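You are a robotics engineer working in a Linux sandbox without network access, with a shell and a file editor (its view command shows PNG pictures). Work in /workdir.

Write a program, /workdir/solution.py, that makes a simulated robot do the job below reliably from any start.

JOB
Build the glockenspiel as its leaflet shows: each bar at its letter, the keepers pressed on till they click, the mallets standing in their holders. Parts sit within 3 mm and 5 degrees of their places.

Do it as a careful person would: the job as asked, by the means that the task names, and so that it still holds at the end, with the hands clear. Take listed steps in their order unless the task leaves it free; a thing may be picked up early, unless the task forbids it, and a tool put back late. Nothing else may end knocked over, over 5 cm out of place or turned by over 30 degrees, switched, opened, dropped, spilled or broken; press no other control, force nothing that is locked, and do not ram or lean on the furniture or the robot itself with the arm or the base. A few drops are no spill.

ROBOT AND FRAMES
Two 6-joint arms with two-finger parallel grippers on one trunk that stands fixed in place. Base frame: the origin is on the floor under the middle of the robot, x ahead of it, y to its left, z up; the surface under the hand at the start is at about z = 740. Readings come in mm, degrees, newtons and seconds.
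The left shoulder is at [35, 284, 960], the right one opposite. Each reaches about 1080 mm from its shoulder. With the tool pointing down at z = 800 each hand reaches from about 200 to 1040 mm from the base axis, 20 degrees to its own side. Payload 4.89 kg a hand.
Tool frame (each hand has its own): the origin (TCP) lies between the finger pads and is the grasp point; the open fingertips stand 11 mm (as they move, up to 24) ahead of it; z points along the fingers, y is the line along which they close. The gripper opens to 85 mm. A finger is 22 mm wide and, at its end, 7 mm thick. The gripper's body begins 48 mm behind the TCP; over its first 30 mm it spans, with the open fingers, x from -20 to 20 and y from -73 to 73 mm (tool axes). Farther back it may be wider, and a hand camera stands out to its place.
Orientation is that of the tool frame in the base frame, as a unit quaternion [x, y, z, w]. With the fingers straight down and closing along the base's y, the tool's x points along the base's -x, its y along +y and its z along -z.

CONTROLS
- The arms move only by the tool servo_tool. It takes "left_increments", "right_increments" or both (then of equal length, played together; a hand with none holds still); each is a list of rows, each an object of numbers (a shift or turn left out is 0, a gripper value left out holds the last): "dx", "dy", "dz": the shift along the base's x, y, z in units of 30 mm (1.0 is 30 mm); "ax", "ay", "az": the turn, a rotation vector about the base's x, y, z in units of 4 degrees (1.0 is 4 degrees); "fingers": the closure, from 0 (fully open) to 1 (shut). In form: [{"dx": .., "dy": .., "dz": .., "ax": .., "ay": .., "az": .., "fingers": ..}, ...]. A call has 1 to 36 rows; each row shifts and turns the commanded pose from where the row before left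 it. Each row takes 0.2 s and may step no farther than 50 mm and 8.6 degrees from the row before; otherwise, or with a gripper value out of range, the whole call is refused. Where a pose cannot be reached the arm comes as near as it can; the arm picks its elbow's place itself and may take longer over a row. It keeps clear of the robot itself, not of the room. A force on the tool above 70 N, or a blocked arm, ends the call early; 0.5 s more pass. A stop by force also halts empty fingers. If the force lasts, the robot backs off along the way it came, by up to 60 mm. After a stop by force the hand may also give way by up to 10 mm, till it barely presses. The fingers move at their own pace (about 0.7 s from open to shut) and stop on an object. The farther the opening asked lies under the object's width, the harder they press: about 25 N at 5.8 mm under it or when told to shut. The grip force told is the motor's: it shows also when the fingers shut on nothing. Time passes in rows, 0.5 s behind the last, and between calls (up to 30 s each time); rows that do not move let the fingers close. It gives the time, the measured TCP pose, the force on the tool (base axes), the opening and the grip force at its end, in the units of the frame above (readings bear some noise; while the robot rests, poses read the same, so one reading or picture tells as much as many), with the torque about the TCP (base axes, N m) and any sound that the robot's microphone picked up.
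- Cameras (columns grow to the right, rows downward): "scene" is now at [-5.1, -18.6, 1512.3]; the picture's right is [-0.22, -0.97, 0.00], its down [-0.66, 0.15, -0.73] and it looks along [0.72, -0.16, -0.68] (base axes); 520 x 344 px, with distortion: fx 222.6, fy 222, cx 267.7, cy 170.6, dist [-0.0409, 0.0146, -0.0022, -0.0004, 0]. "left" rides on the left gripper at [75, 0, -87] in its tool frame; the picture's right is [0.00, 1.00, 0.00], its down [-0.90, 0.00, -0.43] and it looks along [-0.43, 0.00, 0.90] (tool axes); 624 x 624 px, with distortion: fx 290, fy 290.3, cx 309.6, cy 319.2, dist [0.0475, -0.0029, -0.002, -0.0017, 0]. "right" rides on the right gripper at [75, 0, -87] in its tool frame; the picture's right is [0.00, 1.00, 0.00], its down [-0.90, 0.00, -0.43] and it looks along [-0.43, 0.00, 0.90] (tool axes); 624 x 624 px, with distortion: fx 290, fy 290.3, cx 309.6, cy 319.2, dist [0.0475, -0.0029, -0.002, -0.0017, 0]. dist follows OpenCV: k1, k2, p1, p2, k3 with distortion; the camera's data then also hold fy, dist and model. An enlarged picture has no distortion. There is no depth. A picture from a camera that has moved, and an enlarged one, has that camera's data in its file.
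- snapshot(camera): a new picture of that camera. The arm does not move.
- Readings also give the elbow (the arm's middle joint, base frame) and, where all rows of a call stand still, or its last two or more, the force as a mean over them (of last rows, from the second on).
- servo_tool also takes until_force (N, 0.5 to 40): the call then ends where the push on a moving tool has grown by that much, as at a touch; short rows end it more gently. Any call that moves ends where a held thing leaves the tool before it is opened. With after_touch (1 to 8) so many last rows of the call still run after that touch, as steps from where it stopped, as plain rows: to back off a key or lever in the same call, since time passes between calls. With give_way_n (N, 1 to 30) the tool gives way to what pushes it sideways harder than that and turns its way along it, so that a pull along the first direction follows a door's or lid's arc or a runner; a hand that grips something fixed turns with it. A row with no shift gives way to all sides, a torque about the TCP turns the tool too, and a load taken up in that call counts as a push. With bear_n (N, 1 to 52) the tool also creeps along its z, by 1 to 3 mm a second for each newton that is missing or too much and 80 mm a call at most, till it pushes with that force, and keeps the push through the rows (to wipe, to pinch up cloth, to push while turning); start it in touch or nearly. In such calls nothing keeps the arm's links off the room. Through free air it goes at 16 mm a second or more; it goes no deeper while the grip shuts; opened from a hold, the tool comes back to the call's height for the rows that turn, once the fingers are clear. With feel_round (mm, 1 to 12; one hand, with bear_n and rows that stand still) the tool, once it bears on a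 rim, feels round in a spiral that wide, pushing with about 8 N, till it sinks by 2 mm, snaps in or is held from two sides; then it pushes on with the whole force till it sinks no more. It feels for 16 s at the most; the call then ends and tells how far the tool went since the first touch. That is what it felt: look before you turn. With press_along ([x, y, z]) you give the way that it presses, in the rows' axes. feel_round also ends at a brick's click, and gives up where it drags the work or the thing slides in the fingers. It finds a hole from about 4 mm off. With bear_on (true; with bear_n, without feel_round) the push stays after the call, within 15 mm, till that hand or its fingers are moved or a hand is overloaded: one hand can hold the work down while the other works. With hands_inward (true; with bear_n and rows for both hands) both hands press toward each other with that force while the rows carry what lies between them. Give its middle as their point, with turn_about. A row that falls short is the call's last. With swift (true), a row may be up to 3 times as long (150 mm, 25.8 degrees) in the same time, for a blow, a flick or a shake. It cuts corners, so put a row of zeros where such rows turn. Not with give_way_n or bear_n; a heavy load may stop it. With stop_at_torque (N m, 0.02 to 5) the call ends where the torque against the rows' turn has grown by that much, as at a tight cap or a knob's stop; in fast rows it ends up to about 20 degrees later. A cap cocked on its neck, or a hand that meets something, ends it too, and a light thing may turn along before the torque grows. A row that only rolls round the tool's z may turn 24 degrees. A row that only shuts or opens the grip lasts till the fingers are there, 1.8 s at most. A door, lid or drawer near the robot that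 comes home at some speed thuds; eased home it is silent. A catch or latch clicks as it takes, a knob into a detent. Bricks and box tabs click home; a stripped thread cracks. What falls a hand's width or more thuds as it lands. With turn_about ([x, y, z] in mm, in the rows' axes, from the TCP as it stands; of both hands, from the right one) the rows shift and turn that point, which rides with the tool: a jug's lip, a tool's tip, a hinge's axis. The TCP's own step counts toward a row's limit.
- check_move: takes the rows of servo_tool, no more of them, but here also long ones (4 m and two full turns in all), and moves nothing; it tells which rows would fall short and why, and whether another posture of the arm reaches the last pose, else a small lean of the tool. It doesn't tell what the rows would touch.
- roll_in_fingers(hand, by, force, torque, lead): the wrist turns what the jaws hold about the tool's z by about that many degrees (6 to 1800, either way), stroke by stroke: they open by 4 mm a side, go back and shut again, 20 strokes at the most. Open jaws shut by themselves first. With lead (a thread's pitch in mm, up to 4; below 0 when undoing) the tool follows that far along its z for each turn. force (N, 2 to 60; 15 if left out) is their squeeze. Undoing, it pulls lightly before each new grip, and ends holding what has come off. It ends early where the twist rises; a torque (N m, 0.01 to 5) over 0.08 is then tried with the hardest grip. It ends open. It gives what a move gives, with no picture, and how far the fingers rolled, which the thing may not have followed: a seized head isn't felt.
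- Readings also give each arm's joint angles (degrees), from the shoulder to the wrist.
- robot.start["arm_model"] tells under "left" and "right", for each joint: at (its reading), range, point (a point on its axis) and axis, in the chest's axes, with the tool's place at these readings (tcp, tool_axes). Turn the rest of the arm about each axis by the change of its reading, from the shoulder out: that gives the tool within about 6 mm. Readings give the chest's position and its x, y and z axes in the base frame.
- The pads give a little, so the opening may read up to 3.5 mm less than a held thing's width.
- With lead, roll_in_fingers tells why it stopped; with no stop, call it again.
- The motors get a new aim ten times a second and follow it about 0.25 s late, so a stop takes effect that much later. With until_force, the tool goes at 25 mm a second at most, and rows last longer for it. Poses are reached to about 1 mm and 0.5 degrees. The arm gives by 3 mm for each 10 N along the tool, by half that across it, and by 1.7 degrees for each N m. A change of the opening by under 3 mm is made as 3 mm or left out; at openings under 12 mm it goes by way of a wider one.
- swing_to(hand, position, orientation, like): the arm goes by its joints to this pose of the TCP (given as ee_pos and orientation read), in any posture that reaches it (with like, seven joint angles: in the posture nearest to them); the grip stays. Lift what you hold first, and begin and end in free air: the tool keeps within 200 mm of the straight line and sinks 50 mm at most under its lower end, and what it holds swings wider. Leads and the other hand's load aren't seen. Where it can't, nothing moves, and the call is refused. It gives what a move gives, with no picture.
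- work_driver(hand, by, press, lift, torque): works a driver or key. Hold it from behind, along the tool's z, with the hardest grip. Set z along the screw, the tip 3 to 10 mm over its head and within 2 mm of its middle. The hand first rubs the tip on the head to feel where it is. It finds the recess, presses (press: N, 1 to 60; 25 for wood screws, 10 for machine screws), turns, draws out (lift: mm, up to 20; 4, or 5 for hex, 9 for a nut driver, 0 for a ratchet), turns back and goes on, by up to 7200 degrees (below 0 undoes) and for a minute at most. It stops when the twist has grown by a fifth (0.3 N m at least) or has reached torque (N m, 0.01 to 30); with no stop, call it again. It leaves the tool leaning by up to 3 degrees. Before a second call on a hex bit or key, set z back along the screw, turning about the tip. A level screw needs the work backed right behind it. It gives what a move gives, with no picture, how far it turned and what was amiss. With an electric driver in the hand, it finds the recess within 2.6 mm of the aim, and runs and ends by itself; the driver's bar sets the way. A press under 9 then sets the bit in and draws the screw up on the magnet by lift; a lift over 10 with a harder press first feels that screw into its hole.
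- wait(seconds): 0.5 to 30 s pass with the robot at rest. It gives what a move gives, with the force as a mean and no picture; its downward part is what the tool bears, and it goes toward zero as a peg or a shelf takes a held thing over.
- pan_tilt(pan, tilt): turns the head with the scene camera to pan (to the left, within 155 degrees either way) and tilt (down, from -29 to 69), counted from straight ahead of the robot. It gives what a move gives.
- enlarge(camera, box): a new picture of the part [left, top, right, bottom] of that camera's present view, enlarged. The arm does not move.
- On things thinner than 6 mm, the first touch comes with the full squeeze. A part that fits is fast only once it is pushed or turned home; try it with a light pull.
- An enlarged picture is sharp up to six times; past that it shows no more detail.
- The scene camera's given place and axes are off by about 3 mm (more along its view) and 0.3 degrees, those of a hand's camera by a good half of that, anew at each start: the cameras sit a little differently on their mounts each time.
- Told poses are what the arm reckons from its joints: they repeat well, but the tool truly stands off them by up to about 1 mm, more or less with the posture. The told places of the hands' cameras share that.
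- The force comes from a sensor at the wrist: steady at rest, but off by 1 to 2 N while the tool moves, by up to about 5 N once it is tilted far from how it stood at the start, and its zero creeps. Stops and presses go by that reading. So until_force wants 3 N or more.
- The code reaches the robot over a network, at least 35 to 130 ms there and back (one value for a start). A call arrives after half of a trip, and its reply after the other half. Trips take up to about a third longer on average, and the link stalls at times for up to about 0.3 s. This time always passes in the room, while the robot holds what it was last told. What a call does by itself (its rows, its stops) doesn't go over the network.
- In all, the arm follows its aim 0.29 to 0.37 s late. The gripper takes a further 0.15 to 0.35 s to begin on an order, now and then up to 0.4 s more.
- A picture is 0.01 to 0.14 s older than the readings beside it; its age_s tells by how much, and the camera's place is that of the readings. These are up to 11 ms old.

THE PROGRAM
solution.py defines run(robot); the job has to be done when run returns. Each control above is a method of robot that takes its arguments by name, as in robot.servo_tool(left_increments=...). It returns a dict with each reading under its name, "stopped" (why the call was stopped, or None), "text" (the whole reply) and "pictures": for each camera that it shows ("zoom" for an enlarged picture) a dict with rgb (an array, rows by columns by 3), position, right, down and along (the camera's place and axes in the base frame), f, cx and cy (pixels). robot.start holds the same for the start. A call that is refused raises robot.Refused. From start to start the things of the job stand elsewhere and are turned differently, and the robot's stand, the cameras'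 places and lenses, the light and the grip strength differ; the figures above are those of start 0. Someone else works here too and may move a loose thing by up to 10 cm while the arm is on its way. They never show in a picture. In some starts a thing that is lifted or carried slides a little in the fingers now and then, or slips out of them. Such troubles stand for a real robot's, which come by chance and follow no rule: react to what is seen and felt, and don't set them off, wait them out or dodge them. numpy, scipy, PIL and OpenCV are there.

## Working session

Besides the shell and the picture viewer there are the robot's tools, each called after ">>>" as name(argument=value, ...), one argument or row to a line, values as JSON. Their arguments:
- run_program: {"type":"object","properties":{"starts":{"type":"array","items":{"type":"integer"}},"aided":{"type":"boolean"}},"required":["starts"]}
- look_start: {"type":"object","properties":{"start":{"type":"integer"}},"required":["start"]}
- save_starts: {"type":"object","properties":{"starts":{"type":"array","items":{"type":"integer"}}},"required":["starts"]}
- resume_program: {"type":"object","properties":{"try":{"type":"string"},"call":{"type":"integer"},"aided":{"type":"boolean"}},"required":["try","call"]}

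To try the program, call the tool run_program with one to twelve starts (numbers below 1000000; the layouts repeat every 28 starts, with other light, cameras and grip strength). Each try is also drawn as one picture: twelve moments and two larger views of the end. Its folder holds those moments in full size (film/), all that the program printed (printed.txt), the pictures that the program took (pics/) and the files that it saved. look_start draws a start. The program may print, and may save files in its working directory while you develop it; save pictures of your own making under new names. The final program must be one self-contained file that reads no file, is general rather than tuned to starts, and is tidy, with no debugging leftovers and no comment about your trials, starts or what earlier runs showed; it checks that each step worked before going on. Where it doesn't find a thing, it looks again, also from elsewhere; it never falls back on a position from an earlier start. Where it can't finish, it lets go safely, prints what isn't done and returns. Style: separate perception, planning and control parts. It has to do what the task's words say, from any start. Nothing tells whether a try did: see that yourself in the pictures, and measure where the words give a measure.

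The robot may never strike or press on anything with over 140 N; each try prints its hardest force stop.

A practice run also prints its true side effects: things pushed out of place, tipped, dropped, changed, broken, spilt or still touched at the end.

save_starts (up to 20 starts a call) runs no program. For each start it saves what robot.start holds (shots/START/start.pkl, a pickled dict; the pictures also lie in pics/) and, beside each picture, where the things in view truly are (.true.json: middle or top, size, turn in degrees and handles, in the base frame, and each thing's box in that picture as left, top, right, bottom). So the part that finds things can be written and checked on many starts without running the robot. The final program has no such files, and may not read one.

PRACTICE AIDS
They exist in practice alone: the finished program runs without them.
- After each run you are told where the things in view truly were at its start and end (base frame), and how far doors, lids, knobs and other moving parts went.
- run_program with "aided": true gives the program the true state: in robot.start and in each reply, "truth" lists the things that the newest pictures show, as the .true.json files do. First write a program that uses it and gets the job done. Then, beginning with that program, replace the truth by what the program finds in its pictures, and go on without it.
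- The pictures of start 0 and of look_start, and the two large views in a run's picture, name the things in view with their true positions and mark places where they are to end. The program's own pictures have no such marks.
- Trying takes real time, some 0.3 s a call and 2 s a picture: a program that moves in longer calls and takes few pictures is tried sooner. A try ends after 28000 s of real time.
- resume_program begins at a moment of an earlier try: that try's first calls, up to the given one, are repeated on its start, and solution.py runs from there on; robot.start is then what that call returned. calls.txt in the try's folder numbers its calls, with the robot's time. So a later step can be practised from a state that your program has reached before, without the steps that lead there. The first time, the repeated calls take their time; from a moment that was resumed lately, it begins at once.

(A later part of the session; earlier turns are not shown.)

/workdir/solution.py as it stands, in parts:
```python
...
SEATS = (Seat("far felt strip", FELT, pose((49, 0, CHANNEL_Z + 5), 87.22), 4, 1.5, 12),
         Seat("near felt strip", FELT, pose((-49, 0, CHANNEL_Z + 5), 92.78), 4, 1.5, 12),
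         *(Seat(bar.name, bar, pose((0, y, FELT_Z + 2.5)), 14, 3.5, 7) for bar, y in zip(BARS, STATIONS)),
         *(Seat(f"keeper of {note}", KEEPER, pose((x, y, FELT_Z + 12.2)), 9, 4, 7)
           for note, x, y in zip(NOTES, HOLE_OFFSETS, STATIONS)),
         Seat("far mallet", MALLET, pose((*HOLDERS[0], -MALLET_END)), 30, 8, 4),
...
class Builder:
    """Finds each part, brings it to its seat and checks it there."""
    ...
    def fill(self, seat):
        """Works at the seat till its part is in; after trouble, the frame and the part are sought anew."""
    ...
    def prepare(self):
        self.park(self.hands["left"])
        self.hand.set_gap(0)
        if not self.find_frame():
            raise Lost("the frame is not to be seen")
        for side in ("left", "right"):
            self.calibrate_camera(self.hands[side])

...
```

```bash
cd /workdir && cat src/c_see.py src/d_find.py
```

```text
# =============================================================================
# Perception
# =============================================================================
class Picture:
    """A hand camera's picture; `mount` corrects its told pose and `gains` its colours."""

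    def __init__(self, data, mount=np.zeros(6), gains=np.ones(3)):
        self.rgb = (np.asarray(data["rgb"])[..., :3] * gains).astype(np.float32)
        self.told = np.eye(4)
        axes = np.array([data["right"], data["down"], data["along"]], float).T
        self.told[:3, :3] = Rotation.from_matrix(axes).as_matrix()
        self.told[:3, 3] = data["position"]
        self.camera = nudged(self.told, mount)
        self.focal = np.array([data["f"], data.get("fy", data["f"])], float)
        self.middle = np.array([data["cx"], data["cy"]], float) - 0.5
        self.distortion = np.array(data.get("dist", np.zeros(5)), float)

    @property
    def eye(self):
        return self.camera[:3, 3]

    def pixels(self, points):
        local = place(inverse(self.camera), points)
        depth = np.maximum(local[..., 2], 1e-3)
        x, y = np.clip(local[..., 0] / depth, -2, 2), np.clip(local[..., 1] / depth, -2, 2)
        k1, k2, p1, p2, k3 = self.distortion
        r2 = x * x + y * y
        gain = 1 + r2 * (k1 + r2 * (k2 + r2 * k3))
        bent = np.stack([x * gain + 2 * p1 * x * y + p2 * (r2 + 2 * x * x),
                         y * gain + 2 * p2 * x * y + p1 * (r2 + 2 * y * y)], -1)
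        return bent * self.focal + self.middle

    def shows(self, points):
        pixels = self.pixels(points)
        return np.all((pixels > 1) & (pixels < np.array(self.rgb.shape[1::-1]) - 2), -1)

    def colours(self, points):
        """The colours at a 2-D array of points; black outside the picture."""
        pixels = self.pixels(points).astype(np.float32)
        return np.maximum(cv2.remap(self.rgb, pixels, None, cv2.INTER_CUBIC), 0)

    def at_height(self, points, z):
        """Where the lines of sight through these points meet a level plane."""
        rays = np.asarray(points, float) - self.eye
        return self.eye + rays * ((z - self.eye[2]) / rays[..., 2])[..., None]


class Plan:
    """A picture redrawn as seen from above on the x-y plane of a pose."""

    def __init__(self, picture, plane, half_x, half_y, cell):
        self.plane, self.cell = plane, cell
        self.corner = -np.array([half_x, half_y], float)
        grid = lattice(np.arange(-half_x, half_x + 1e-6, cell), np.arange(-half_y, half_y + 1e-6, cell))
        self.points = place(plane, grid[:, :, 0])
        self.rgb = picture.colours(self.points)
        self.seen = picture.shows(self.points)

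    def point(self, index):
        return place(self.plane, [*(self.corner + np.asarray(index) * self.cell), 0])

    def blobs(self, mask, least, most):
        """Middle, long side, short side, heading and cells of each patch with an area in this range."""
        count, labels, stats, middles = cv2.connectedComponentsWithStats((mask & self.seen).astype(np.uint8))
        for label in range(1, count):
            if least <= stats[label, cv2.CC_STAT_AREA] * self.cell ** 2 <= most:
                cells = np.nonzero(labels == label)
                spread, axes = np.linalg.eigh(np.cov(cells))
                short, long = np.sqrt(12 * np.maximum(spread, 0)) * self.cell
                yield self.point(middles[label][::-1]), long, short, bearing(self.plane[:3, :2] @ axes[:, 1]), cells


def tints(rgb):
    """Red and blue against green, as logarithms: the same in light and shade."""
    logs = np.log(rgb + 6)
    return logs[..., 0] - logs[..., 1], logs[..., 2] - logs[..., 1]


def is_brown(rgb):
    red, blue = tints(rgb)
    return (red > 0.3) & (blue < -0.1)


def is_felt(rgb):
    red, blue = tints(rgb)
    return (red > 0.6) & (red + blue > 0.7)


def search_frame(picture, plate):
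    """The frame's rough pose, from its row of eight pale letters on brown wood at about this height."""
    centre = picture.at_height(place(picture.camera, [0, 0, 100]), plate)
    plan = Plan(picture, pose(centre), 350, 400, 1.0)
    green = cv2.GaussianBlur(plan.rgb[..., 1], (0, 0), 1.0)
    background = cv2.morphologyEx(green, cv2.MORPH_OPEN, np.ones((15, 15)))
    brown = cv2.blur(is_brown(plan.rgb).astype(np.float32), (19, 19))
    for contrast in (1.7, 1.45, 2.1):
        pale = (green > contrast * background + 8) & (brown > 0.45)
        marks = np.array([b[0] for b in plan.blobs(pale, 15, 170) if b[1] < 19 and b[2] > 4]).reshape(-1, 3)
        line = LETTERS[0] - LETTERS[-1]
        for first, last in itertools.permutations(marks, 2):
            span = first - last
            if abs(length(span) - length(line)) > 15:
                continue
            expected = last + np.outer(np.linspace(0, 1, 8), span)
            if (length(expected[:, None] - marks, axis=2).min(1) < 4).sum() < 8:
                continue
            frame = pose(yaw=bearing(span) - bearing(line))
            frame = shifted(frame, (first + last) / 2 - place(frame, LETTERS[[0, -1]].mean(0)))
            sides = [is_brown(Plan(picture, frame @ pose((x, 0, 0)), 6, 120, 3).rgb).mean() for x in (-55, -110)]
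            if sides[0] > sides[1] + 0.2:
                return frame
    return None


def read_letters(picture, frame):
    """The middles of the letters that show whole near their places: (number, point) pairs."""
    found = []
    for number, letter in enumerate(LETTERS):
        middle = place(frame, letter)
        for reach in (12.0, 7.5, 7.5):
            plan = Plan(picture, shifted(frame, middle - frame[:3, 3]), reach, reach, 0.3)
            if plan.seen.mean() < 0.7:
                break
            green = plan.rgb[..., 1]
            background, ink = np.percentile(green[plan.seen], (35, 97))
            if ink < 1.3 * background + 8:
                break
            weight = np.clip((green - background) / (ink - background) - 0.25, 0, 0.6)
            middle = plan.point(ndimage.center_of_mass(weight))
        else:
            rim = np.ones(green.shape, bool)
            rim[3:-3, 3:-3] = False
            wood = (tints(plan.rgb[rim])[0] > 0.2) & ~is_felt(plan.rgb[rim])
            clean = wood.mean() > 0.72 and (weight[rim] > 0.3).mean() < 0.02
            if clean and plan.seen.all() and 18 < (weight > 0.25).sum() * plan.cell ** 2 < 85:
                found.append((number, middle))
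    return found


def sight_misses(camera, told, seen, points):
    """By how many mm the lines of sight from `told` through `seen` miss these points, were the camera at `camera`."""
    rays = place(inverse(told), seen)
    rays /= length(rays, axis=-1, keepdims=True)
    return np.cross(rays, place(inverse(camera), points))


def track_frame(picture, frame):
    """The frame's pose as this picture shows it, or None if too few letters show."""
    letters = read_letters(picture, frame)
    if len(letters) < 3:
        return None
    numbers, seen = map(np.array, zip(*letters))
    spread = np.array([3, 3, 0.7, 0.1, 0.01, 1.0])

    def misses(change):
        points = place(nudged(frame, change), LETTERS[numbers])
        return np.r_[sight_misses(picture.camera, picture.camera, seen, points).ravel() / 0.15, change / spread]

    fit = least_squares(misses, np.zeros(6), loss="soft_l1", x_scale=spread)
    if np.median(length(fit.fun[:-6].reshape(-1, 3), axis=1)) > 4:
        return None
    tracked = nudged(frame, fit.x)
    return pose(tracked[:3, 3], angles(tracked)[0])


def calibrate(pictures, frame):
    """The camera's mounting error and the frame's pose, from the letters in several views."""
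    views = [(picture, *map(np.array, zip(*letters))) for picture in pictures
             if len(letters := read_letters(picture, frame)) >= 3]
    if len(views) < 3:
        raise Trouble("too few views of the letters")
    spread = np.array([1.5, 1.5, 3, 0.2, 0.2, 0.2, 30, 30, 30, 10])

    def misses(guess):
        moved = frame @ pose(guess[6:9], guess[9])
        parts = [sight_misses(nudged(picture.told, guess[:6]), picture.camera, seen,
                              place(moved, LETTERS[numbers])).ravel() / 0.6 for picture, numbers, seen in views]
        return np.concatenate([*parts, guess / spread])

    guess = least_squares(misses, np.zeros(10), loss="soft_l1", x_scale=spread).x
    return guess[:6], frame @ pose(guess[6:9], guess[9])


MAT_GREY = 70.0


def colour_gains(picture, frame):
    """Gains that make the mat in front of the frame a plain grey."""
    plan = Plan(picture, frame @ pose((-150, 0, MAT_Z)), 50, 150, 2.0)
    red, _ = tints(plan.rgb)
    return MAT_GREY / np.median(plan.rgb[plan.seen & (red < np.percentile(red[plan.seen], 50))], axis=0)


def outline(picture, kind, where):
    """Points along the part's outline in its own axes, with the outline's direction at each."""
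    points, directions = [], []
    for cloud in kind.solids + kind.marks:
        local = place(inverse(picture.camera) @ where, cloud)
        flat = local[:, :2] / np.maximum(local[:, 2:], 5)
        corners = cloud[cv2.convexHull(flat.astype(np.float32) * 1000, returnPoints=False)[:, 0]]
        sides = np.roll(corners, -1, axis=0) - corners
        counts = np.clip(np.round(length(sides, axis=1) / 1.3), 1, 30).astype(int)
        shares = np.concatenate([(np.arange(count) + 0.5) / count for count in counts])
        sides = sides.repeat(counts, axis=0)
        points.append(corners.repeat(counts, axis=0) + sides * shares[:, None])
        directions.append(sides / length(sides, axis=1, keepdims=True))
    return np.vstack(points), np.vstack(directions)


def nearest_edges(picture, points, directions, reach):
    """For each point, the edge across its direction: pixel, normal, pixels per mm, and strength."""
    pixels = picture.pixels(points)
    tangents = picture.pixels(points + 0.1 * directions) - pixels
    tangents /= np.maximum(length(tangents, axis=1, keepdims=True), 1e-9)
    normals = tangents[:, ::-1] * [1, -1]
    scale = picture.focal[0] / np.maximum(place(inverse(picture.camera), points)[:, 2], 5)
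    step = np.maximum(reach * scale / 16, 0.3)
    offsets = np.arange(-20, 21)
    across = pixels[:, None] + normals[:, None] * (step[:, None] * offsets)[..., None]
    profile = sum(cv2.remap(picture.rgb, (across + aside * tangents[:, None]).astype(np.float32), None,
                            cv2.INTER_LINEAR) for aside in (-1.5, 0, 1.5)) / 3
    slope = length(ndimage.gaussian_filter1d(profile, 1.5, axis=1, order=1), axis=2)
    contrast = slope * 4 / (ndimage.gaussian_filter1d(length(profile, axis=2), 3, axis=1) + 15)
    peaks = (slope >= np.roll(slope, 1, 1)) & (slope >= np.roll(slope, -1, 1)) & (np.abs(offsets) < 18)
    best = np.argmax(np.sqrt(contrast) * peaks * np.exp(-0.5 * (offsets / 11) ** 2), axis=1).clip(1, 39)
    index = np.arange(len(points))
    before, at, after = (slope[index, best + k] for k in (-1, 0, 1))
    offset = offsets[best] + np.clip(0.5 * (after - before) / np.maximum(2 * at - before - after, 1e-6), -0.5, 0.5)
    strength = np.clip(contrast[index, best] / 0.15, 0, 1) * picture.shows(points)
    return pixels + normals * (offset * step)[:, None], normals, scale, strength


def fit_part(picture, kind, guess, spread, reach=4.0):
    """Moves the part's outline onto the picture's edges; `spread` says how far off the guess may be."""
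    change, spread = np.zeros(6), np.asarray(spread, float)
    for reach in np.geomspace(reach, 0.6, 6):
        where = nudged(guess, change)
        points, directions = outline(picture, kind, where)
        edges, normals, scale, strength = nearest_edges(picture, place(where, points),
                                                        directions @ where[:3, :3].T, reach)

        def misses(trial):
            return np.sum((picture.pixels(place(nudged(guess, trial), points)) - edges) * normals, 1) / scale

        slopes = np.stack([misses(change + 0.01 * axis) - misses(change) for axis in np.eye(6)], 1) / 0.01
        tolerance = max(0.25 * reach, 0.4 / np.median(scale))
        for _ in range(4):
            miss = misses(change)
            weight = strength / (tolerance ** 2 + miss ** 2) / 2
            change = change - np.linalg.solve(slopes.T * weight @ slopes + np.diag(spread ** -2),
                                              slopes.T @ (weight * miss) + change / spread ** 2)
    on_edge = strength * np.exp(-0.5 * (misses(change) / tolerance) ** 2)
    return Part(kind, nudged(guess, change), on_edge.mean(), picture)


def best_of(parts):
    return max(parts, key=lambda part: part.support)


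def best_fit(picture, kind, guesses, spread, reach=4.0):
    return best_of(fit_part(picture, kind, guess, spread, reach) for guess in guesses)


def strip_headings(picture, middle, radii, half_width, span):
    """The directions, up to `span`, in which a strip of this width may run from the point; the likeliest first."""
    headings = np.arange(0, span, 1.0)
    grid = lattice(radii, np.array([-1, 1]).repeat(2) * half_width + [-2.5, 2, -2, 2.5]).reshape(-1, 3)
    colours = picture.colours(np.stack([place(pose(middle, heading), grid) for heading in headings]))
    logs = np.log(colours + 10).reshape(len(headings), -1, 4, 3)
    edges = np.minimum(length(logs[:, :, 0] - logs[:, :, 1], axis=2), length(logs[:, :, 2] - logs[:, :, 3], axis=2))
    scores = ndimage.gaussian_filter1d(np.minimum(edges, 0.8).mean(1), 1, mode="wrap")
    peaks = (scores == ndimage.maximum_filter1d(scores, 25, mode="wrap")) & (scores >= 0.5 * scores.max())
    return headings[peaks][np.argsort(-scores[peaks])]


def fit_long_part(picture, kind, mark, plate, levels, from_mark=np.eye(4)):
    """The part that runs along x through `mark`: lying at one of these levels, or else leaning on something."""
    def guess(z, lean):
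        point, along = picture.at_height(mark[:3, 3], plate + z), mark[:3, 0]
        up = np.cross(along, np.cross(picture.eye - point, along))
        axis = along * np.cos(np.radians(lean)) + up / length(up) * np.sin(np.radians(lean))
        return pose(point, bearing(axis), -np.degrees(np.arcsin(axis[2]))) @ from_mark

    spread = {FELT: (8, 3, 8, 3, 3, 2), MALLET: (6, 3, 3, 2, 3, 0.01)}.get(kind, (3, 3, 8, 2, 4, 3))
    lying = best_fit(picture, kind, [guess(z, 0) for z in levels], spread, 6.0 if kind is FELT else 4.0)
    borne = np.abs(lying.middle[2] - plate - levels).min() < 12
    if borne and lying.support > 0.6 or not picture.shows(lying.corners).all():
        return lying
    guesses = [guess(z, lean) for z in range(0, 60, 14) for lean in np.arange(-3, 4) * 1800 / kind.size]
    leaning = best_fit(picture, kind, guesses, np.multiply(spread, 2.5), 6.0)
    leaning = fit_part(picture, kind, leaning.pose, np.multiply(spread, 2.5))
    return leaning if leaning.support > lying.support + 0.1 * borne else lying


def find_felts(picture, plan, frame):
    """A felt shows as a long red strip."""
    for middle, long, short, heading, _ in plan.blobs(is_felt(plan.rgb), 1200, 9000):
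        if long > 230 and short < 25:
            yield fit_long_part(picture, FELT, pose(middle, heading), frame[2, 3], (MAT_Z + 5, 5, CHANNEL_Z + 5))


def find_bars(picture, plan, frame):
    """A bar is found by its round dot, and told from the others by the dot's colour and by its length."""
    red, blue = tints(plan.rgb)
    dots = []
    for strength in (0.75, 0.5, 0.3, 0.18):
        for middle, long, short, _, cells in plan.blobs(np.hypot(red, blue) > strength, 120, 420):
            if long < 1.35 * short and len(cells[0]) * plan.cell ** 2 > 0.95 * long * short \
                    and all(length(middle - dot) > 10 for dot, _ in dots):
                dots.append((middle, np.median(plan.rgb[cells], axis=0)))
    for middle, colour in dots:
        hue = cv2.cvtColor(np.float32([[colour]]), cv2.COLOR_RGB2HSV)[0, 0, 0]
        off = np.abs((DOT_HUES - hue + 180) % 360 - 180)
        levels, bars = np.array([RACK_Z, MAT_Z, FELT_Z]) + 5, []
        for heading in strip_headings(picture, middle, np.arange(-52, 53, 4), 12.5, 180)[:3]:
            bars += [fit_long_part(picture, BARS[note], pose(middle, heading), frame[2, 3], levels, pose((0, 0, -2.5)))
                     for note in np.flatnonzero(off < off.min() + 12)]
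            if best_of(bars).support > 0.45:
                break
        yield best_of(bars)


def find_on_edge(picture, plan, frame, kind):
    """A bar on its edge shows as a narrow shining strip; its length tells how far off it is."""
    green = plan.rgb[..., 1]
    beside = cv2.morphologyEx(green, cv2.MORPH_OPEN, np.ones((round(10 / plan.cell),) * 2))
    shining = (green > 1.3 * beside + 15) & (np.hypot(*tints(plan.rgb)) < 0.35)
    shining = ndimage.binary_opening(shining, iterations=round(1.5 / plan.cell))
    for middle, long, short, heading, _ in plan.blobs(shining, 300, 2000):
        scale = kind.size / long
        top = pose(picture.eye + (middle - picture.eye) * scale, heading)
        lines = place(top, lattice(np.linspace(-50, 50, 30), (-6, 0, 6))[:, :, 0])
        left, centre, right = np.median(picture.colours(lines)[..., 1], axis=0)
        if short * scale < 9 and centre > 1.3 * max(left, right) and TABLE_Z < top[2, 3] - frame[2, 3] < PIN_Z + 40:
            yield Part(kind, top, 1 - abs(short * scale - kind.width) / 10, picture)


def black_spots(plan):
    """Points amid black patches of about a keeper's size."""
    green = np.where(plan.rgb.any(2), plan.rgb[..., 1], MAT_GREY)
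    shade = np.log(cv2.GaussianBlur(green, (0, 0), 1.2 / plan.cell) + 6)

    def around(radius):
        steps = np.round(ring(radius, 0)[::round(radius / 3), :2] / plan.cell).astype(int)
        return np.sort([np.roll(shade, step, (0, 1)) for step in steps], axis=0)

    darkness = around(12.5)[4] - around(4.0)[-3]
    peaks = (darkness == ndimage.maximum_filter(darkness, round(14 / plan.cell))) & (darkness > 0.2)
    return plan.points[peaks & plan.seen & (np.hypot(*tints(cv2.blur(plan.rgb, (5, 5)))) < 0.45)]


def slide_keeper(picture, guess):
    """A keeper at that place near the guess where it is most plainly dark within its outline and light without."""
    points, _ = outline(picture, KEEPER, guess)
    shifts = lattice(*[np.linspace(-6, 6, 21)] * 2).reshape(-1, 1, 3)
    inner, outer = (np.log(picture.colours(place(guess, points * scale) + shifts)[..., 1] + 6) for scale in (0.9, 1.1))
    scores = np.clip((outer - inner) / 0.25, -1, 1).mean(1)
    return Part(KEEPER, shifted(guess, shifts[scores.argmax(), 0]), scores.max())


def fit_lying_keeper(picture, middle):
    """Seen from the side a keeper is nearly square, so each of the four sides is tried as its top."""
    keeper = best_of(slide_keeper(picture, pose(middle, heading, 90)) for heading in range(0, 90, 15))
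    for turns, shifts in (((0, 90), (0,)), ((0, 90, 180, 270), (-1.5, 0, 1.5))):
        guesses = [keeper.pose @ pose(roll=turn) @ pose((0, 0, shift)) for turn in turns for shift in shifts]
        keeper = best_fit(picture, KEEPER, guesses, (2, 2, 2, 10, 2, 0.01), 2.0)
    return keeper


def find_keepers(picture, plan, frame):
    """A keeper shows as a black spot; it may stand or lie."""
    for point in black_spots(plan):
        on_frame = over_plate(place(inverse(frame), point), -10)
        levels = frame[2, 3] + np.array((0, FELT_Z + 5) if on_frame else (MAT_Z, TABLE_Z))
        middles = [picture.at_height(point, level + 7) for level in levels]
        guesses = [slide_keeper(picture, pose(middle)).pose for middle in middles]
        keeper = best_fit(picture, KEEPER, guesses, (2, 2, 2, 2, 2, 0.01), 2.0)
        if keeper.support < 0.85:
            lying = best_of(fit_lying_keeper(picture, middle) for middle in middles)
            keeper = lying if lying.support > keeper.support + 0.05 else keeper
        if keeper.support > (0.85 if on_frame else 0.6):
            yield keeper


def find_balls(plan, most):
    """The middles of round blue patches of up to this area."""
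    red, blue = tints(plan.rgb)
    patches = plan.blobs((blue > 0.4) & (red < 0.1), 270, most)
    return [middle for middle, long, short, _, _ in patches if long < 1.8 * short]


def find_mallets(picture, plan, frame):
    """A mallet is found by its head and the shaft that runs from it."""
    for middle in find_balls(plan, 1000):
        ball = picture.at_height(middle, frame[2, 3])
        heading = strip_headings(picture, ball, np.arange(20, 195, 4), 4, 360)[0] + 180
        yield best_of(fit_long_part(picture, MALLET, pose(ball, heading), frame[2, 3], (MAT_Z + 13,),
                                    pose(pitch=pitch) @ pose((0, 0, -MALLET_HEAD))) for pitch in (90, 88))


FINDERS = {"felt": find_felts, "bar": find_bars, "keeper": find_keepers, "mallet": find_mallets}


def find_parts(picture, frame, area, kind):
    """The parts of this kind's family that lie between the points of `area`."""
    low, high = area.min(0), area.max(0)
    half = (high - low)[:2] / 2
    plan = Plan(picture, pose((low + high) / 2), *half, max(half.max() / 330, 0.4))
    plan.seen &= place(inverse(frame), plan.points)[..., 0] < 135
    finder = FINDERS.get(kind.family, partial(find_on_edge, kind=kind))
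    return [part for part in finder(picture, plan, frame) if part.support > 0.4]


def grounded(part, plate):
    """The part fitted anew as lying flat or standing straight on the nearest of the kit's levels, if it does."""
    if part.kind is MALLET:
        return part
    if part.kind is KEEPER:
        quarter_turns = round(tilt(part.pose) / 90)
        square = pose(part.middle, bearing(part.pose[:3, 2]) if quarter_turns else 0, 90 * quarter_turns)
    else:
        square = pose(part.middle, angles(part.pose)[0])
    half_height = part.middle[2] - Part(part.kind, square).foot
    levels = plate + half_height + np.array([TABLE_Z, MAT_Z, *((RACK_Z,) if part.kind in BARS else ())])
    level = levels[np.argmin(np.abs(levels - part.middle[2]))]
    askew = part.kind is not KEEPER and length(difference(part.pose, square)[1][:2]) > 4
    if askew or abs(level - part.middle[2]) > 4:
        return part
    square[:3, 3] = part.picture.at_height(part.middle, level)
    upright = np.abs(square[2, :3])
    spread = np.r_[2 - 1.9 * upright, 0.02 + 3 * upright]
    return fit_part(part.picture, part.kind, square, spread, 1.5)


def fit_from_side(picture, kind, guess):
    """A bar on its edge, from a picture of its y side; it faces the other way if no dot shows there."""
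    guesses = [raised(guess, rise) @ pose(pitch=lean, roll=roll)
               for rise in range(-12, 13, 4) for lean in (-5, 0, 5) for roll in (-40, -20, 0, 20, 40)]
    bar = best_fit(picture, kind, guesses, (2, 0.5, 5, 10, 3, 0.3))
    side = Plan(picture, bar.pose @ pose((0, 2.5, -12.5), roll=-90), 30, 5, 1.0)
    colours = np.median(np.stack(tints(side.rgb), -1), axis=1)
    dot = length(np.median(colours[26:35], axis=0) - np.median(np.r_[colours[:18], colours[-18:]], axis=0))
    return bar if dot > 0.2 else replace(bar, pose=bar.pose @ pose(yaw=180))


def fit_held(picture, kind, guess, gap):
    """Where a held part is; felt and rubber are squashed to the width of the grip."""
    squash = (1, min((gap - 0.45) / kind.width, 1), 1) if kind in (FELT, KEEPER) else 1
    squashed = replace(kind, solids=tuple(solid * squash for solid in kind.solids))
    spread = {FELT: (0.05, 1, 0.5, 0.5, 1, 1), KEEPER: (1, 1, 1, 0.5, 0.5, 0.01)}.get(kind, (2, 1, 1.5, 1, 4, 1))
    return replace(fit_part(picture, squashed, guess, spread), kind=kind)


def fit_mallet_end(picture, guess):
    """Where a held mallet is, the height of its lower end being known."""
    guesses = [guess @ pose(pitch=pitch) for pitch in (0, -3, 3, -6, 6)]
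    return replace(best_fit(picture, MALLET_FOOT, guesses, (0.5, 1, 0.02, 1, 3, 0.01)), kind=MALLET)


def shows_hole(keeper):
    """Whether the keeper's upper end has the hole in it."""
    middle, rim = (keeper.picture.colours(place(keeper.pose, ring(radius, 7))[None]).mean() for radius in (1.0, 3.8))
    return middle < 0.7 * rim


def cluttered(picture, points):
    """Which of these points lie over something else than the bare mat."""
    return (np.hypot(*tints(picture.colours(points[None])[0])) > 0.25) & picture.shows(points)


def over_board(part, points, level):
    """Which of these points, around a part on the table, lie over the board with the mat or over its rim."""
    picture = part.picture
    probes = points[:, None] * (1, 1, 0) + ring(4.5, level)
    local = place(inverse(part.pose), picture.at_height(probes, part.middle[2]))
    beside = np.any(np.abs(local) > np.abs(part.kind.corners).max(0) + 2, axis=2)
    grey = np.subtract(*tints(picture.colours(probes))) < 0.18
    return (grey & beside & picture.shows(probes)).mean(1) > 0.08


def offset(part, where):
    """By how many mm the picture shows the part's outline off the outline that it would have at this pose."""
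    points = [[0, 0, -7], [0, 0, 7]] if part.kind is KEEPER else part.kind.corners
    camera = part.picture.camera
    return length(sight_misses(camera, camera, place(part.pose, points), place(where, points)), axis=1).max()


def head_offset(picture, head):
    """The way from this point to the mallet's head that is next to it at its height; without end if there is none."""
    offsets = [ball - head for ball in find_balls(Plan(picture, pose(head), 35, 35, 0.5), 600)]
    return min(offsets, key=length, default=np.full(3, np.inf))


def sits(picture, kind, where):
    """Whether the picture shows a part at this pose; a mallet may lean a little in its holder."""
    if kind is MALLET:
        return length(head_offset(picture, place(where, (0, 0, MALLET_HEAD)))) < 18
    if kind is FELT:
        return np.median(np.add(*tints(Plan(picture, where @ pose((0, 0, 5)), 146, 2, 0.5).rgb))) > 0.55
    part = fit_part(picture, kind, where, (2, 2, 2, 1, 1, 1), 3)
    return part.support > 0.45 and offset(part, where) < 2.5
```

```bash
cd /workdir && cat mk.py e0.py e5.py ed.py lg.sh sm.sh mo.py mp.py lint.py; ls runs | tail -30
```

```text
import sys,glob,base64,re,pickle
parts=[open(f).read() for f in sorted(glob.glob('/workdir/src/[a-z]_*.py'))]
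open('/workdir/main.py','w').write(''.join(parts))
if len(sys.argv)>1: parts.append('\n\n'+open('/workdir/dev.py').read())
if len(sys.argv)>2:
    table={}
    for run,call in zip(sys.argv[2::2],sys.argv[3::2]):
        call=int(call); d=f'/workdir/runs/{run}'
        sc=max(k for k in [int(f.split('_')[-1][:-4]) for f in glob.glob(f'{d}/state_*.pkl')] if k<=call)
        line=[l for l in open(f'{d}/calls.txt') if l.split() and l.split()[0]==str(call)][0]
        t=float(re.findall(r'[\d.]+',line)[-1]) if not re.search(r't ?=? ?([\d.]+)',line) else float(re.search(r't ?=? ?([\d.]+)',line)[1])
        table[t]=(call,open(f'{d}/state_{sc}.pkl','rb').read(),open(f'{d}/start.pkl','rb').read())
    print(list(table))
    parts.append(f'''
import base64
TABLE=pickle.loads(base64.b64decode({base64.b64encode(pickle.dumps(table))!r}))
_run=run
def run(robot):
    global STATE,START
    CALLS[0],STATE,START=TABLE[min(TABLE,key=lambda t:abs(t-robot.start['t']))]; STATE=pickle.loads(STATE); START=pickle.loads(START)
    for v in START['pictures'].values(): v['rgb']=np.zeros((*v['rgb'].shape[:2],3),np.uint8)
    _run(robot)
_Hinit=Hand.__init__
def hinit(s,robot,side):
    now=robot.start; robot.start=START; _Hinit(s,robot,side); robot.start=now
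    s.reading=robot.r.wait(seconds=0.5); CALLS[0]+=1
Hand.__init__=hinit
def prep(s):
    s.frame=STATE['frame']; s.loose[:]=[Part(KINDS[k],p,q) for k,p,q in STATE['loose']]; s.rack_slots=STATE['slots']; s.filled[:]=list(SEATS[:STATE['filled']]); s.planner.balls=[place(q.pose,(0,0,75)) for q in s.filled if q.kind is MALLET]
    s.hand=max(s.hands.values(),key=lambda h:h.pose[0,3])
    for k,h in s.hands.items(): h.mount,h.gains=STATE['cal'][k]
    global SEATS_LEFT
    SEATS_LEFT=[globals().get('NSEATS',99)]
Builder.prepare=prep
_fill=Builder.fill
def fill1(s,seat):
    if seat not in s.filled and SEATS_LEFT[0]>0: SEATS_LEFT[0]-=1; _fill(s,seat)
Builder.fill=fill1
_sm=Builder.straighten_mallets
Builder.straighten_mallets=lambda s: _sm(s) if len(s.filled)==len(SEATS) else None
''')
if len(sys.argv)>1: parts.append(open(sys.argv[1]).read())
open('/workdir/solution.py','w').write(''.join(parts))

NSEATS=1; TRIES=6
def sub(f,a,b,n=1):
    f='/workdir/'+f
    s=open(f).read(); assert s.count(a)>=1,(f,a); open(f,'w').write(s.replace(a,b) if n==0 else s.replace(a,b,n))
def cut(f,a,b,new=''):
    f='/workdir/'+f
    s=open(f).read(); i=s.index(a); j=s.index(b,i); open(f,'w').write(s[:i]+new+s[j:])
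#!/bin/bash
# lg.sh run from to
awk -v a=$2 -v b=$3 '{n=substr($1,2)+0; if(n>=a&&n<=b) print}' runs/$1/log.txt | sed -E "s/stopped in row ([0-9]+) \([a-z ]+\): the force on the tool changed[^|]*/STOP\1/; s/ +/ /g; s/\[ /[/g; s/ \]/]/g; s/'until_force'/uf/; s/\.([0-9])[0-9]/.\1/g" | cut -c1-${4:-240}
#!/bin/bash
# sm.sh run from to : short summary
./lg.sh $1 $2 $3 400 | grep -E "SEAT|PRINT|examine| take |STOP|stopped" | grep -v "fit take" | sed -E "s/(-?[0-9]+)\.[0-9]*([] ])/\1\2/g; s/keeper //; s/ T \[[^]]*\]//" | cut -c1-${4:-130}
from tools import *
import sys
ims=[]
for a in sys.argv[1:]:
    if '_start' in a: run=a; continue
    if a.startswith('p'): f=f'runs/{run}/p{int(a[1:]):04d}.jpg'
    elif a.startswith('f'): f=sorted(glob.glob(f'runs/{run}/film/*'))[int(a[1:])]
    else: f=sorted(glob.glob(f'runs/{run}/o{int(a):04d}_*.jpg'))[0]
    im=np.array(Image.open(f))[:,:,:3]
    ims.append(cv2.resize(im,(624,int(624*im.shape[0]/im.shape[1]))))
montage(ims,3 if len(ims) in (3,5,6) else min(4,len(ims)),'v/a.png',0.7 if len(ims) in (4,7,8) else 0.9)
from tools import *
import sys
ims=[]
for a in sys.argv[1:]:
    if '_start' in a: run=a; continue
    fs=sorted(glob.glob(f'runs/{run}/pics/*_zoom.png'),key=lambda f:int(f.split('/')[-1].split('_')[0]))
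    enl=[int(l.split()[0]) for l in open(f'runs/{run}/calls.txt') if 'enlarge' in l]
    i=int(a); i=i if i<0 else enl.index(i)
    im=np.array(Image.open(fs[i]))[:,:,:3].copy(); im=np.clip(im*1.4,0,255).astype(np.uint8)
    cv2.putText(im,str(enl[i]),(5,25),0,0.9,(255,255,0),2)
    ims.append(cv2.resize(im,(624,624)))
montage(ims,3 if len(ims) in (3,5,6) else min(4,len(ims)),'v/a.png',0.7 if len(ims) in (4,7,8) else 0.9)
import ast,re,collections
src=open('solution.py').read(); t=ast.parse(src)
words=collections.Counter(re.findall(r'[A-Za-z_]\w*',src))
for n in ast.walk(t):
    names=[]
    if isinstance(n,(ast.FunctionDef,ast.ClassDef)): names=[n.name]
    if isinstance(n,ast.Name) and isinstance(n.ctx,ast.Store): names=[n.id]
    if isinstance(n,ast.Attribute) and isinstance(n.ctx,ast.Store): names=[n.attr]
    if isinstance(n,ast.alias): names=[n.asname or n.name]
    for x in names:
        if words[x]<2 and x not in('run','__init__'): print('unused',x)
    if isinstance(n,ast.FunctionDef):
        loads={m.id for m in ast.walk(n) if isinstance(m,ast.Name) and isinstance(m.ctx,ast.Load)}
        stores={m.id for m in ast.walk(n) if isinstance(m,ast.Name) and isinstance(m.ctx,ast.Store)}|{a.arg for a in n.args.args}
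        for x in stores-loads-{'_','self'}: print('unused local',n.name,x)
for i,l in enumerate(src.split('\n'),1):
    if len(l)>120: print(i,len(l),l)
print(len(src.split('\n')),'lines')
049_start105
049_start106
049_start107
049_start108
049_start109
049_start110
049_start111
050_start104
051_start108
052_start107
053_start100
054_start109
055_start110
056_start111
057_start109
058_start110
059_start111
060_start111
061_start112
061_start113
061_start114
061_start115
061_start116
061_start117
061_start118
061_start119
061_start120
061_start121
061_start122
061_start123
```

```bash
cd /workdir && cat dev.py; cat runs/061_start122/printed.txt; head -80 runs/061_start122/calls.txt | cut -c1-200; ls runs/061_start122
```

```text
import pickle, sys, os, traceback
from PIL import Image
np.set_printoptions(precision=2,suppress=True,linewidth=250)
def show(p): return np.r_[p[:3,3],angles(p)]
LOG=open('log.txt','w'); CALLS=[0]; B=[None]; NP=[0]
def log(*a): print('[%d]'%CALLS[0],*a,file=LOG,flush=True)
def loc(p):
    import warnings
    with warnings.catch_warnings():
        warnings.simplefilter('ignore'); return show(inverse(B[0].frame)@p)
class Proxy:
    def __init__(s,r): s.r=r; s.start=r.start; s.Refused=r.Refused
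    def __getattr__(s,n):
        f=getattr(s.r,n)
        def g(**k):
            rep=f(**k); CALLS[0]+=1
            if n=='servo_tool':
                side='left' if 'left_increments' in k else 'right'; rows=k[side+'_increments']
                opts={a:b for a,b in k.items() if 'increments' not in a and a!='press_along'}
                extra=[l for l in rep['text'].split('\n') if l and not l.startswith(('t:','left_','right_','chest','head','right joints','left joints'))]
                if opts or extra or (len(rows)==1 and 'fingers' in rows[0]):
                    h=B[0].hands[side]; h.reading=rep
                    log('    ',side[0],len(rows),opts,loc(h.pose),'F',h.force,'T',np.array(rep[side+'_ft_torque'])*10,'gap',h.gap,rep[side+'_gripper_force'],' | '.join(extra)[:330])
            return rep
        return g
def overlay(part,tag,guess=None):
    p=part.picture; im=np.clip(p.rgb*1.2,0,255).astype(np.uint8).copy()
    for w,c in ((guess,(255,0,255)),(part.pose,(0,255,0))):
        if w is None: continue
        for u in p.pixels(place(w,outline(p,part.kind,w)[0])): cv2.circle(im,(int(round(u[0])),int(round(u[1]))),1,c,-1)
    cv2.putText(im,'%d %s %.2f'%(CALLS[0],tag,part.support),(5,22),0,0.7,(255,255,0),2)
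    Image.fromarray(im).save('o%04d_%s.jpg'%(CALLS[0],tag),quality=85)
_fit=fit_part
def fit_part(picture,kind,guess,spread,reach=4.0):
    part=_fit(picture,kind,guess,spread,reach); who=sys._getframe(1).f_code.co_name
    if who in ('take','carry','sits','grounded','fit_held'):
        d=inverse(guess)@part.pose
        log('  fit',who,kind.name,'s%.2f'%part.support,loc(part.pose),'d',np.r_[d[:3,3],Rotation.from_matrix(d[:3,:3]).as_rotvec(degrees=True)],'off %.1f'%offset(part,guess))
        overlay(part,who,guess)
    return part
_fme=fit_mallet_end
def fit_mallet_end(picture,guess):
    part=_fme(picture,guess); d=inverse(guess)@part.pose
    log('  fit end s%.2f'%part.support,loc(part.pose),'d',np.r_[d[:3,3],Rotation.from_matrix(d[:3,:3]).as_rotvec(degrees=True)],'tip',loc(part.pose@pose((0,0,MALLET_END)))[:3])
    overlay(replace(part,kind=MALLET_FOOT),'end',guess); return part
_ffs=fit_from_side
def fit_from_side(picture,kind,guess):
    part=_ffs(picture,kind,guess); log('  side s%.2f'%part.support,loc(guess),'->',loc(part.pose)); overlay(part,'side',guess); return part
def wrap(name,before=None,after=None):
    f=getattr(Builder,name)
    def g(s,*a,**k):
        if before: before(s,*a)
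        r=f(s,*a,**k)
        if after: after(s,r,*a)
        return r
    setattr(Builder,name,g)
_init=Builder.__init__
def init(s,robot):
    B[0]=s; st=dict(globals().get('START',robot.start)); st.pop('truth',None)
    st['pictures']={k:{**v,'rgb':np.zeros((*np.shape(v['rgb'])[:2],1),np.uint8)[:,:,:0]} for k,v in st['pictures'].items()}
    pickle.dump(st,open('start.pkl','wb')); _init(s,Proxy(robot))
Builder.__init__=init
def save(s,seat):
    log('SEAT',seat.name,'t',s.hand.reading['t'])
    pickle.dump(dict(frame=s.frame,loose=[(KINDS.index(p.kind),p.pose,p.support) for p in s.loose],slots=s.rack_slots,filled=len(s.filled),hand=s.hand.side,
        cal={k:(h.mount,h.gains) for k,h in s.hands.items()}),open('state_%d.pkl'%CALLS[0],'wb'))
KINDS=[FELT,*BARS,KEEPER,MALLET,*ON_EDGE.values()]
wrap('fill',save)
wrap('ease_upright',lambda s,h,l: log('  ease',place(inverse(s.frame),h),l))
_ho=head_offset
def head_offset(p,h):
    r=_ho(p,h); log('   head',r); return r
wrap('take',lambda s,m,*a: log('  take',m.hand.side,'cost %.0f'%m.cost,loc(m.start@m.hold),'->',loc(m.end@m.hold)))
wrap('calibrate_camera',None,lambda s,r,h: log('cal',h.side,h.mount,h.gains,show(s.frame)))
wrap('track',None,lambda s,r,*a: log('  track',r,show(s.frame)[:4]))
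wrap('examine',None,lambda s,r,h: log('  examine',h.kind.name,loc(h.pose)[:3],'s%.2f'%h.support,'->',r and loc(r.pose)))
_print=print
def print(*a,**k):
    _print(*a,**k)
    if 'file' not in k: log('PRINT',*a)
_move=Hand.move
def mv(s,*a,**k):
    _move(s,*a,**k)
    lag=s.pose[:3,3]-s.reach.drawn_in(a[-1])[:3,3]
    if length(lag)>2.5 and sys._getframe(1).f_code.co_name!='release': log('     lag',lag,'spare %.0f %.0f'%(s.reach.spare(a[-1]),s.reach.spare(s.pose)),s.reading[s.side+'_joint angles'])
Hand.move=mv
_look=Hand.look
def lk(s,pts):
    p=_look(s,pts); Image.fromarray(np.clip(p.rgb*1.2,0,255).astype(np.uint8)).save('p%04d.jpg'%CALLS[0],quality=85)
    pickle.dump((p.told,p.camera,p.focal,p.middle,s.gains,B[0].frame,s.pose),open('p%04d.pkl'%CALLS[0],'wb')); return p
Hand.look=lk
far felt strip: something is in the way of the fingers at the felt strip
far felt strip: something is in the way of the fingers at the felt strip
far felt strip: something is in the way of the fingers at the felt strip
far felt strip: something is in the way of the fingers at the felt strip
far felt strip: something is in the way of the fingers at the felt strip
far felt strip: something is in the way of the fingers at the felt strip
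far felt strip: something is in the way of the fingers at the felt strip
far felt strip: something is in the way of the fingers at the felt strip
far felt strip: something is in the way of the fingers at the felt strip
far felt strip: something is in the way of the fingers at the felt strip
far felt strip: something is in the way of the fingers at the felt strip
far felt strip: something is in the way of the fingers at the felt strip
Not finished: the far felt strip could not be put in.
Not put in: far felt strip.
Not put in: near felt strip.
Not put in: low C bar.
Not put in: D bar.
Not put in: E bar.
Not put in: F bar.
Not put in: G bar.
Not put in: A bar.
Not put in: B bar.
Not put in: high C bar.
Not put in: keeper of low C.
Not put in: keeper of D.
Not put in: keeper of E.
Not put in: keeper of F.
Not put in: keeper of G.
Not put in: keeper of A.
Not put in: keeper of B.
Not put in: keeper of high C.
Not put in: far mallet.
Not put in: near mallet.
1 2.7 s servo_tool
2 4.5 s servo_tool
3 6.8 s servo_tool
4 6.8 s enlarge
5 11.0 s servo_tool
6 16.3 s servo_tool
7 16.3 s enlarge
8 20.8 s servo_tool
9 20.8 s enlarge
10 26.1 s servo_tool
11 26.1 s enlarge
12 28.8 s servo_tool
13 28.8 s enlarge
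14 32.9 s servo_tool
15 33.0 s enlarge
16 38.8 s servo_tool
17 43.0 s servo_tool
18 43.1 s enlarge
19 47.2 s servo_tool
20 47.2 s enlarge
21 52.5 s servo_tool
22 52.5 s enlarge
23 55.2 s servo_tool
24 55.2 s enlarge
25 59.5 s servo_tool
26 59.6 s enlarge
27 63.4 s servo_tool
28 63.4 s enlarge
29 64.6 s servo_tool
30 64.7 s enlarge
31 69.6 s servo_tool
32 69.7 s enlarge
33 70.7 s servo_tool
34 71.8 s servo_tool
35 72.8 s servo_tool
36 76.5 s servo_tool
37 81.6 s servo_tool
38 81.6 s enlarge
39 83.1 s servo_tool
40 83.2 s enlarge
41 88.4 s servo_tool
42 88.4 s enlarge
43 92.3 s servo_tool
44 97.5 s servo_tool
45 97.6 s enlarge
46 99.1 s servo_tool
47 99.1 s enlarge
48 104.5 s servo_tool
49 104.6 s enlarge
50 105.7 s servo_tool
51 109.3 s servo_tool
52 114.7 s servo_tool
53 114.8 s enlarge
54 116.2 s servo_tool
55 116.3 s enlarge
56 121.8 s servo_tool
57 121.8 s enlarge
58 122.9 s servo_tool
59 126.7 s servo_tool
60 131.9 s servo_tool
61 132.0 s enlarge
62 133.5 s servo_tool
63 133.5 s enlarge
64 138.7 s servo_tool
65 138.8 s enlarge
66 139.8 s servo_tool
67 143.6 s servo_tool
68 149.0 s servo_tool
69 149.1 s enlarge
70 150.6 s servo_tool
71 150.6 s enlarge
72 155.4 s servo_tool
73 155.5 s enlarge
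74 156.5 s servo_tool
75 157.6 s servo_tool
76 158.6 s servo_tool
77 159.6 s servo_tool
78 163.3 s servo_tool
79 168.2 s servo_tool
80 168.2 s enlarge
calls.txt
film
film.png
pics
printed.txt
solution.py
```

```bash
cd /workdir && cp -r src src_061 && python3 mk.py e0.py && cat >> solution.py <<'E'
SEATS_ALL=SEATS
_b=Builder.build
def b2(s):
    s.prepare()
    for seat in SEATS[:2]: s.fill(seat)
Builder.build=b2
TRIES=3
E
echo ok
```

```text
ok
```

>>> run_program(
  starts=[122],
  aided=true,
)

```text
start 122: the program ran to its end; ended at 150 s after 88 calls; force stops 0; side effects: none; picture: runs/062_start122/film.png
truly, at the start (base frame, mm): felt strip middle [763.0, -114.0, 753.0], turned -90.0 degrees; mallet middle [652.0, -93.0, 761.0], turned 0.0 degrees; felt strip middle [726.0, -114.0, 753.0], turned -90.0 degrees; mallet middle [687.0, -125.0, 761.0], turned 180.0 degrees; low c note bar middle [829.0, 173.0, 758.0], turned 0.0 degrees; d note bar middle [886.0, -401.0, 758.0], turned 0.0 degrees; e note bar middle [943.0, 173.0, 758.0], turned 0.0 degrees; f note bar middle [772.0, -401.0, 758.0], turned 0.0 degrees; g note bar middle [772.0, 173.0, 758.0], turned 0.0 degrees; a note bar middle [943.0, -401.0, 758.0], turned 0.0 degrees; b note bar middle [886.0, 173.0, 758.0], turned 0.0 degrees; high c note bar middle [829.0, -401.0, 758.0], turned 0.0 degrees; rubber keeper middle [683.0, 49.0, 755.0], turned 167.0 degrees; rubber keeper middle [740.0, -288.0, 755.0], turned 37.0 degrees; rubber keeper middle [659.0, 78.0, 755.0], turned -22.0 degrees; rubber keeper middle [663.0, -333.0, 755.0], turned -82.0 degrees
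truly, at the end (base frame, mm): felt strip middle [813.0, -96.0, 765.0], turned -92.0 degrees; mallet middle [652.0, -93.0, 761.0], turned 0.0 degrees; felt strip middle [759.0, -114.0, 753.0], turned -91.0 degrees; mallet middle [687.0, -125.0, 761.0], turned 180.0 degrees; low c note bar middle [829.0, 173.0, 758.0], turned 0.0 degrees; d note bar middle [886.0, -401.0, 758.0], turned 0.0 degrees; e note bar middle [943.0, 173.0, 758.0], turned 0.0 degrees; f note bar middle [772.0, -401.0, 758.0], turned 0.0 degrees; g note bar middle [772.0, 173.0, 758.0], turned 0.0 degrees; a note bar middle [943.0, -401.0, 758.0], turned 0.0 degrees; b note bar middle [886.0, 173.0, 758.0], turned 0.0 degrees; high c note bar middle [829.0, -401.0, 758.0], turned 0.0 degrees; rubber keeper middle [683.0, 49.0, 755.0], turned 167.0 degrees; rubber keeper middle [740.0, -288.0, 755.0], turned 37.0 degrees; rubber keeper middle [659.0, 78.0, 755.0], turned -22.0 degrees; rubber keeper middle [663.0, -333.0, 755.0], turned -82.0 degrees
far felt strip: a move was stopped: stopped in row 5 (right hand): the held thing left the tool; the commanded pose is now the measured one
far felt strip: the frame's letters do not show
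far felt strip: the frame's letters do not show
Not finished: the far felt strip could not be put in.
Not put in: far felt strip.
Not put in: near felt strip.
Not put in: low C bar.
Not put in: D bar.
Not put in: E bar.
Not put in: F bar.
Not put in: G bar.
Not put in: A bar.
Not put in: B bar.
Not put in: high C bar.
Not put in: keeper of low C.
Not put in: keeper of D.
Not put in: keeper of E.
Not put in: keeper of F.
Not put in: keeper of G.
Not put in: keeper of A.
Not put in: keeper of B.
Not put in: keeper of high C.
Not put in: far mallet.
Not put in: near mallet.
```

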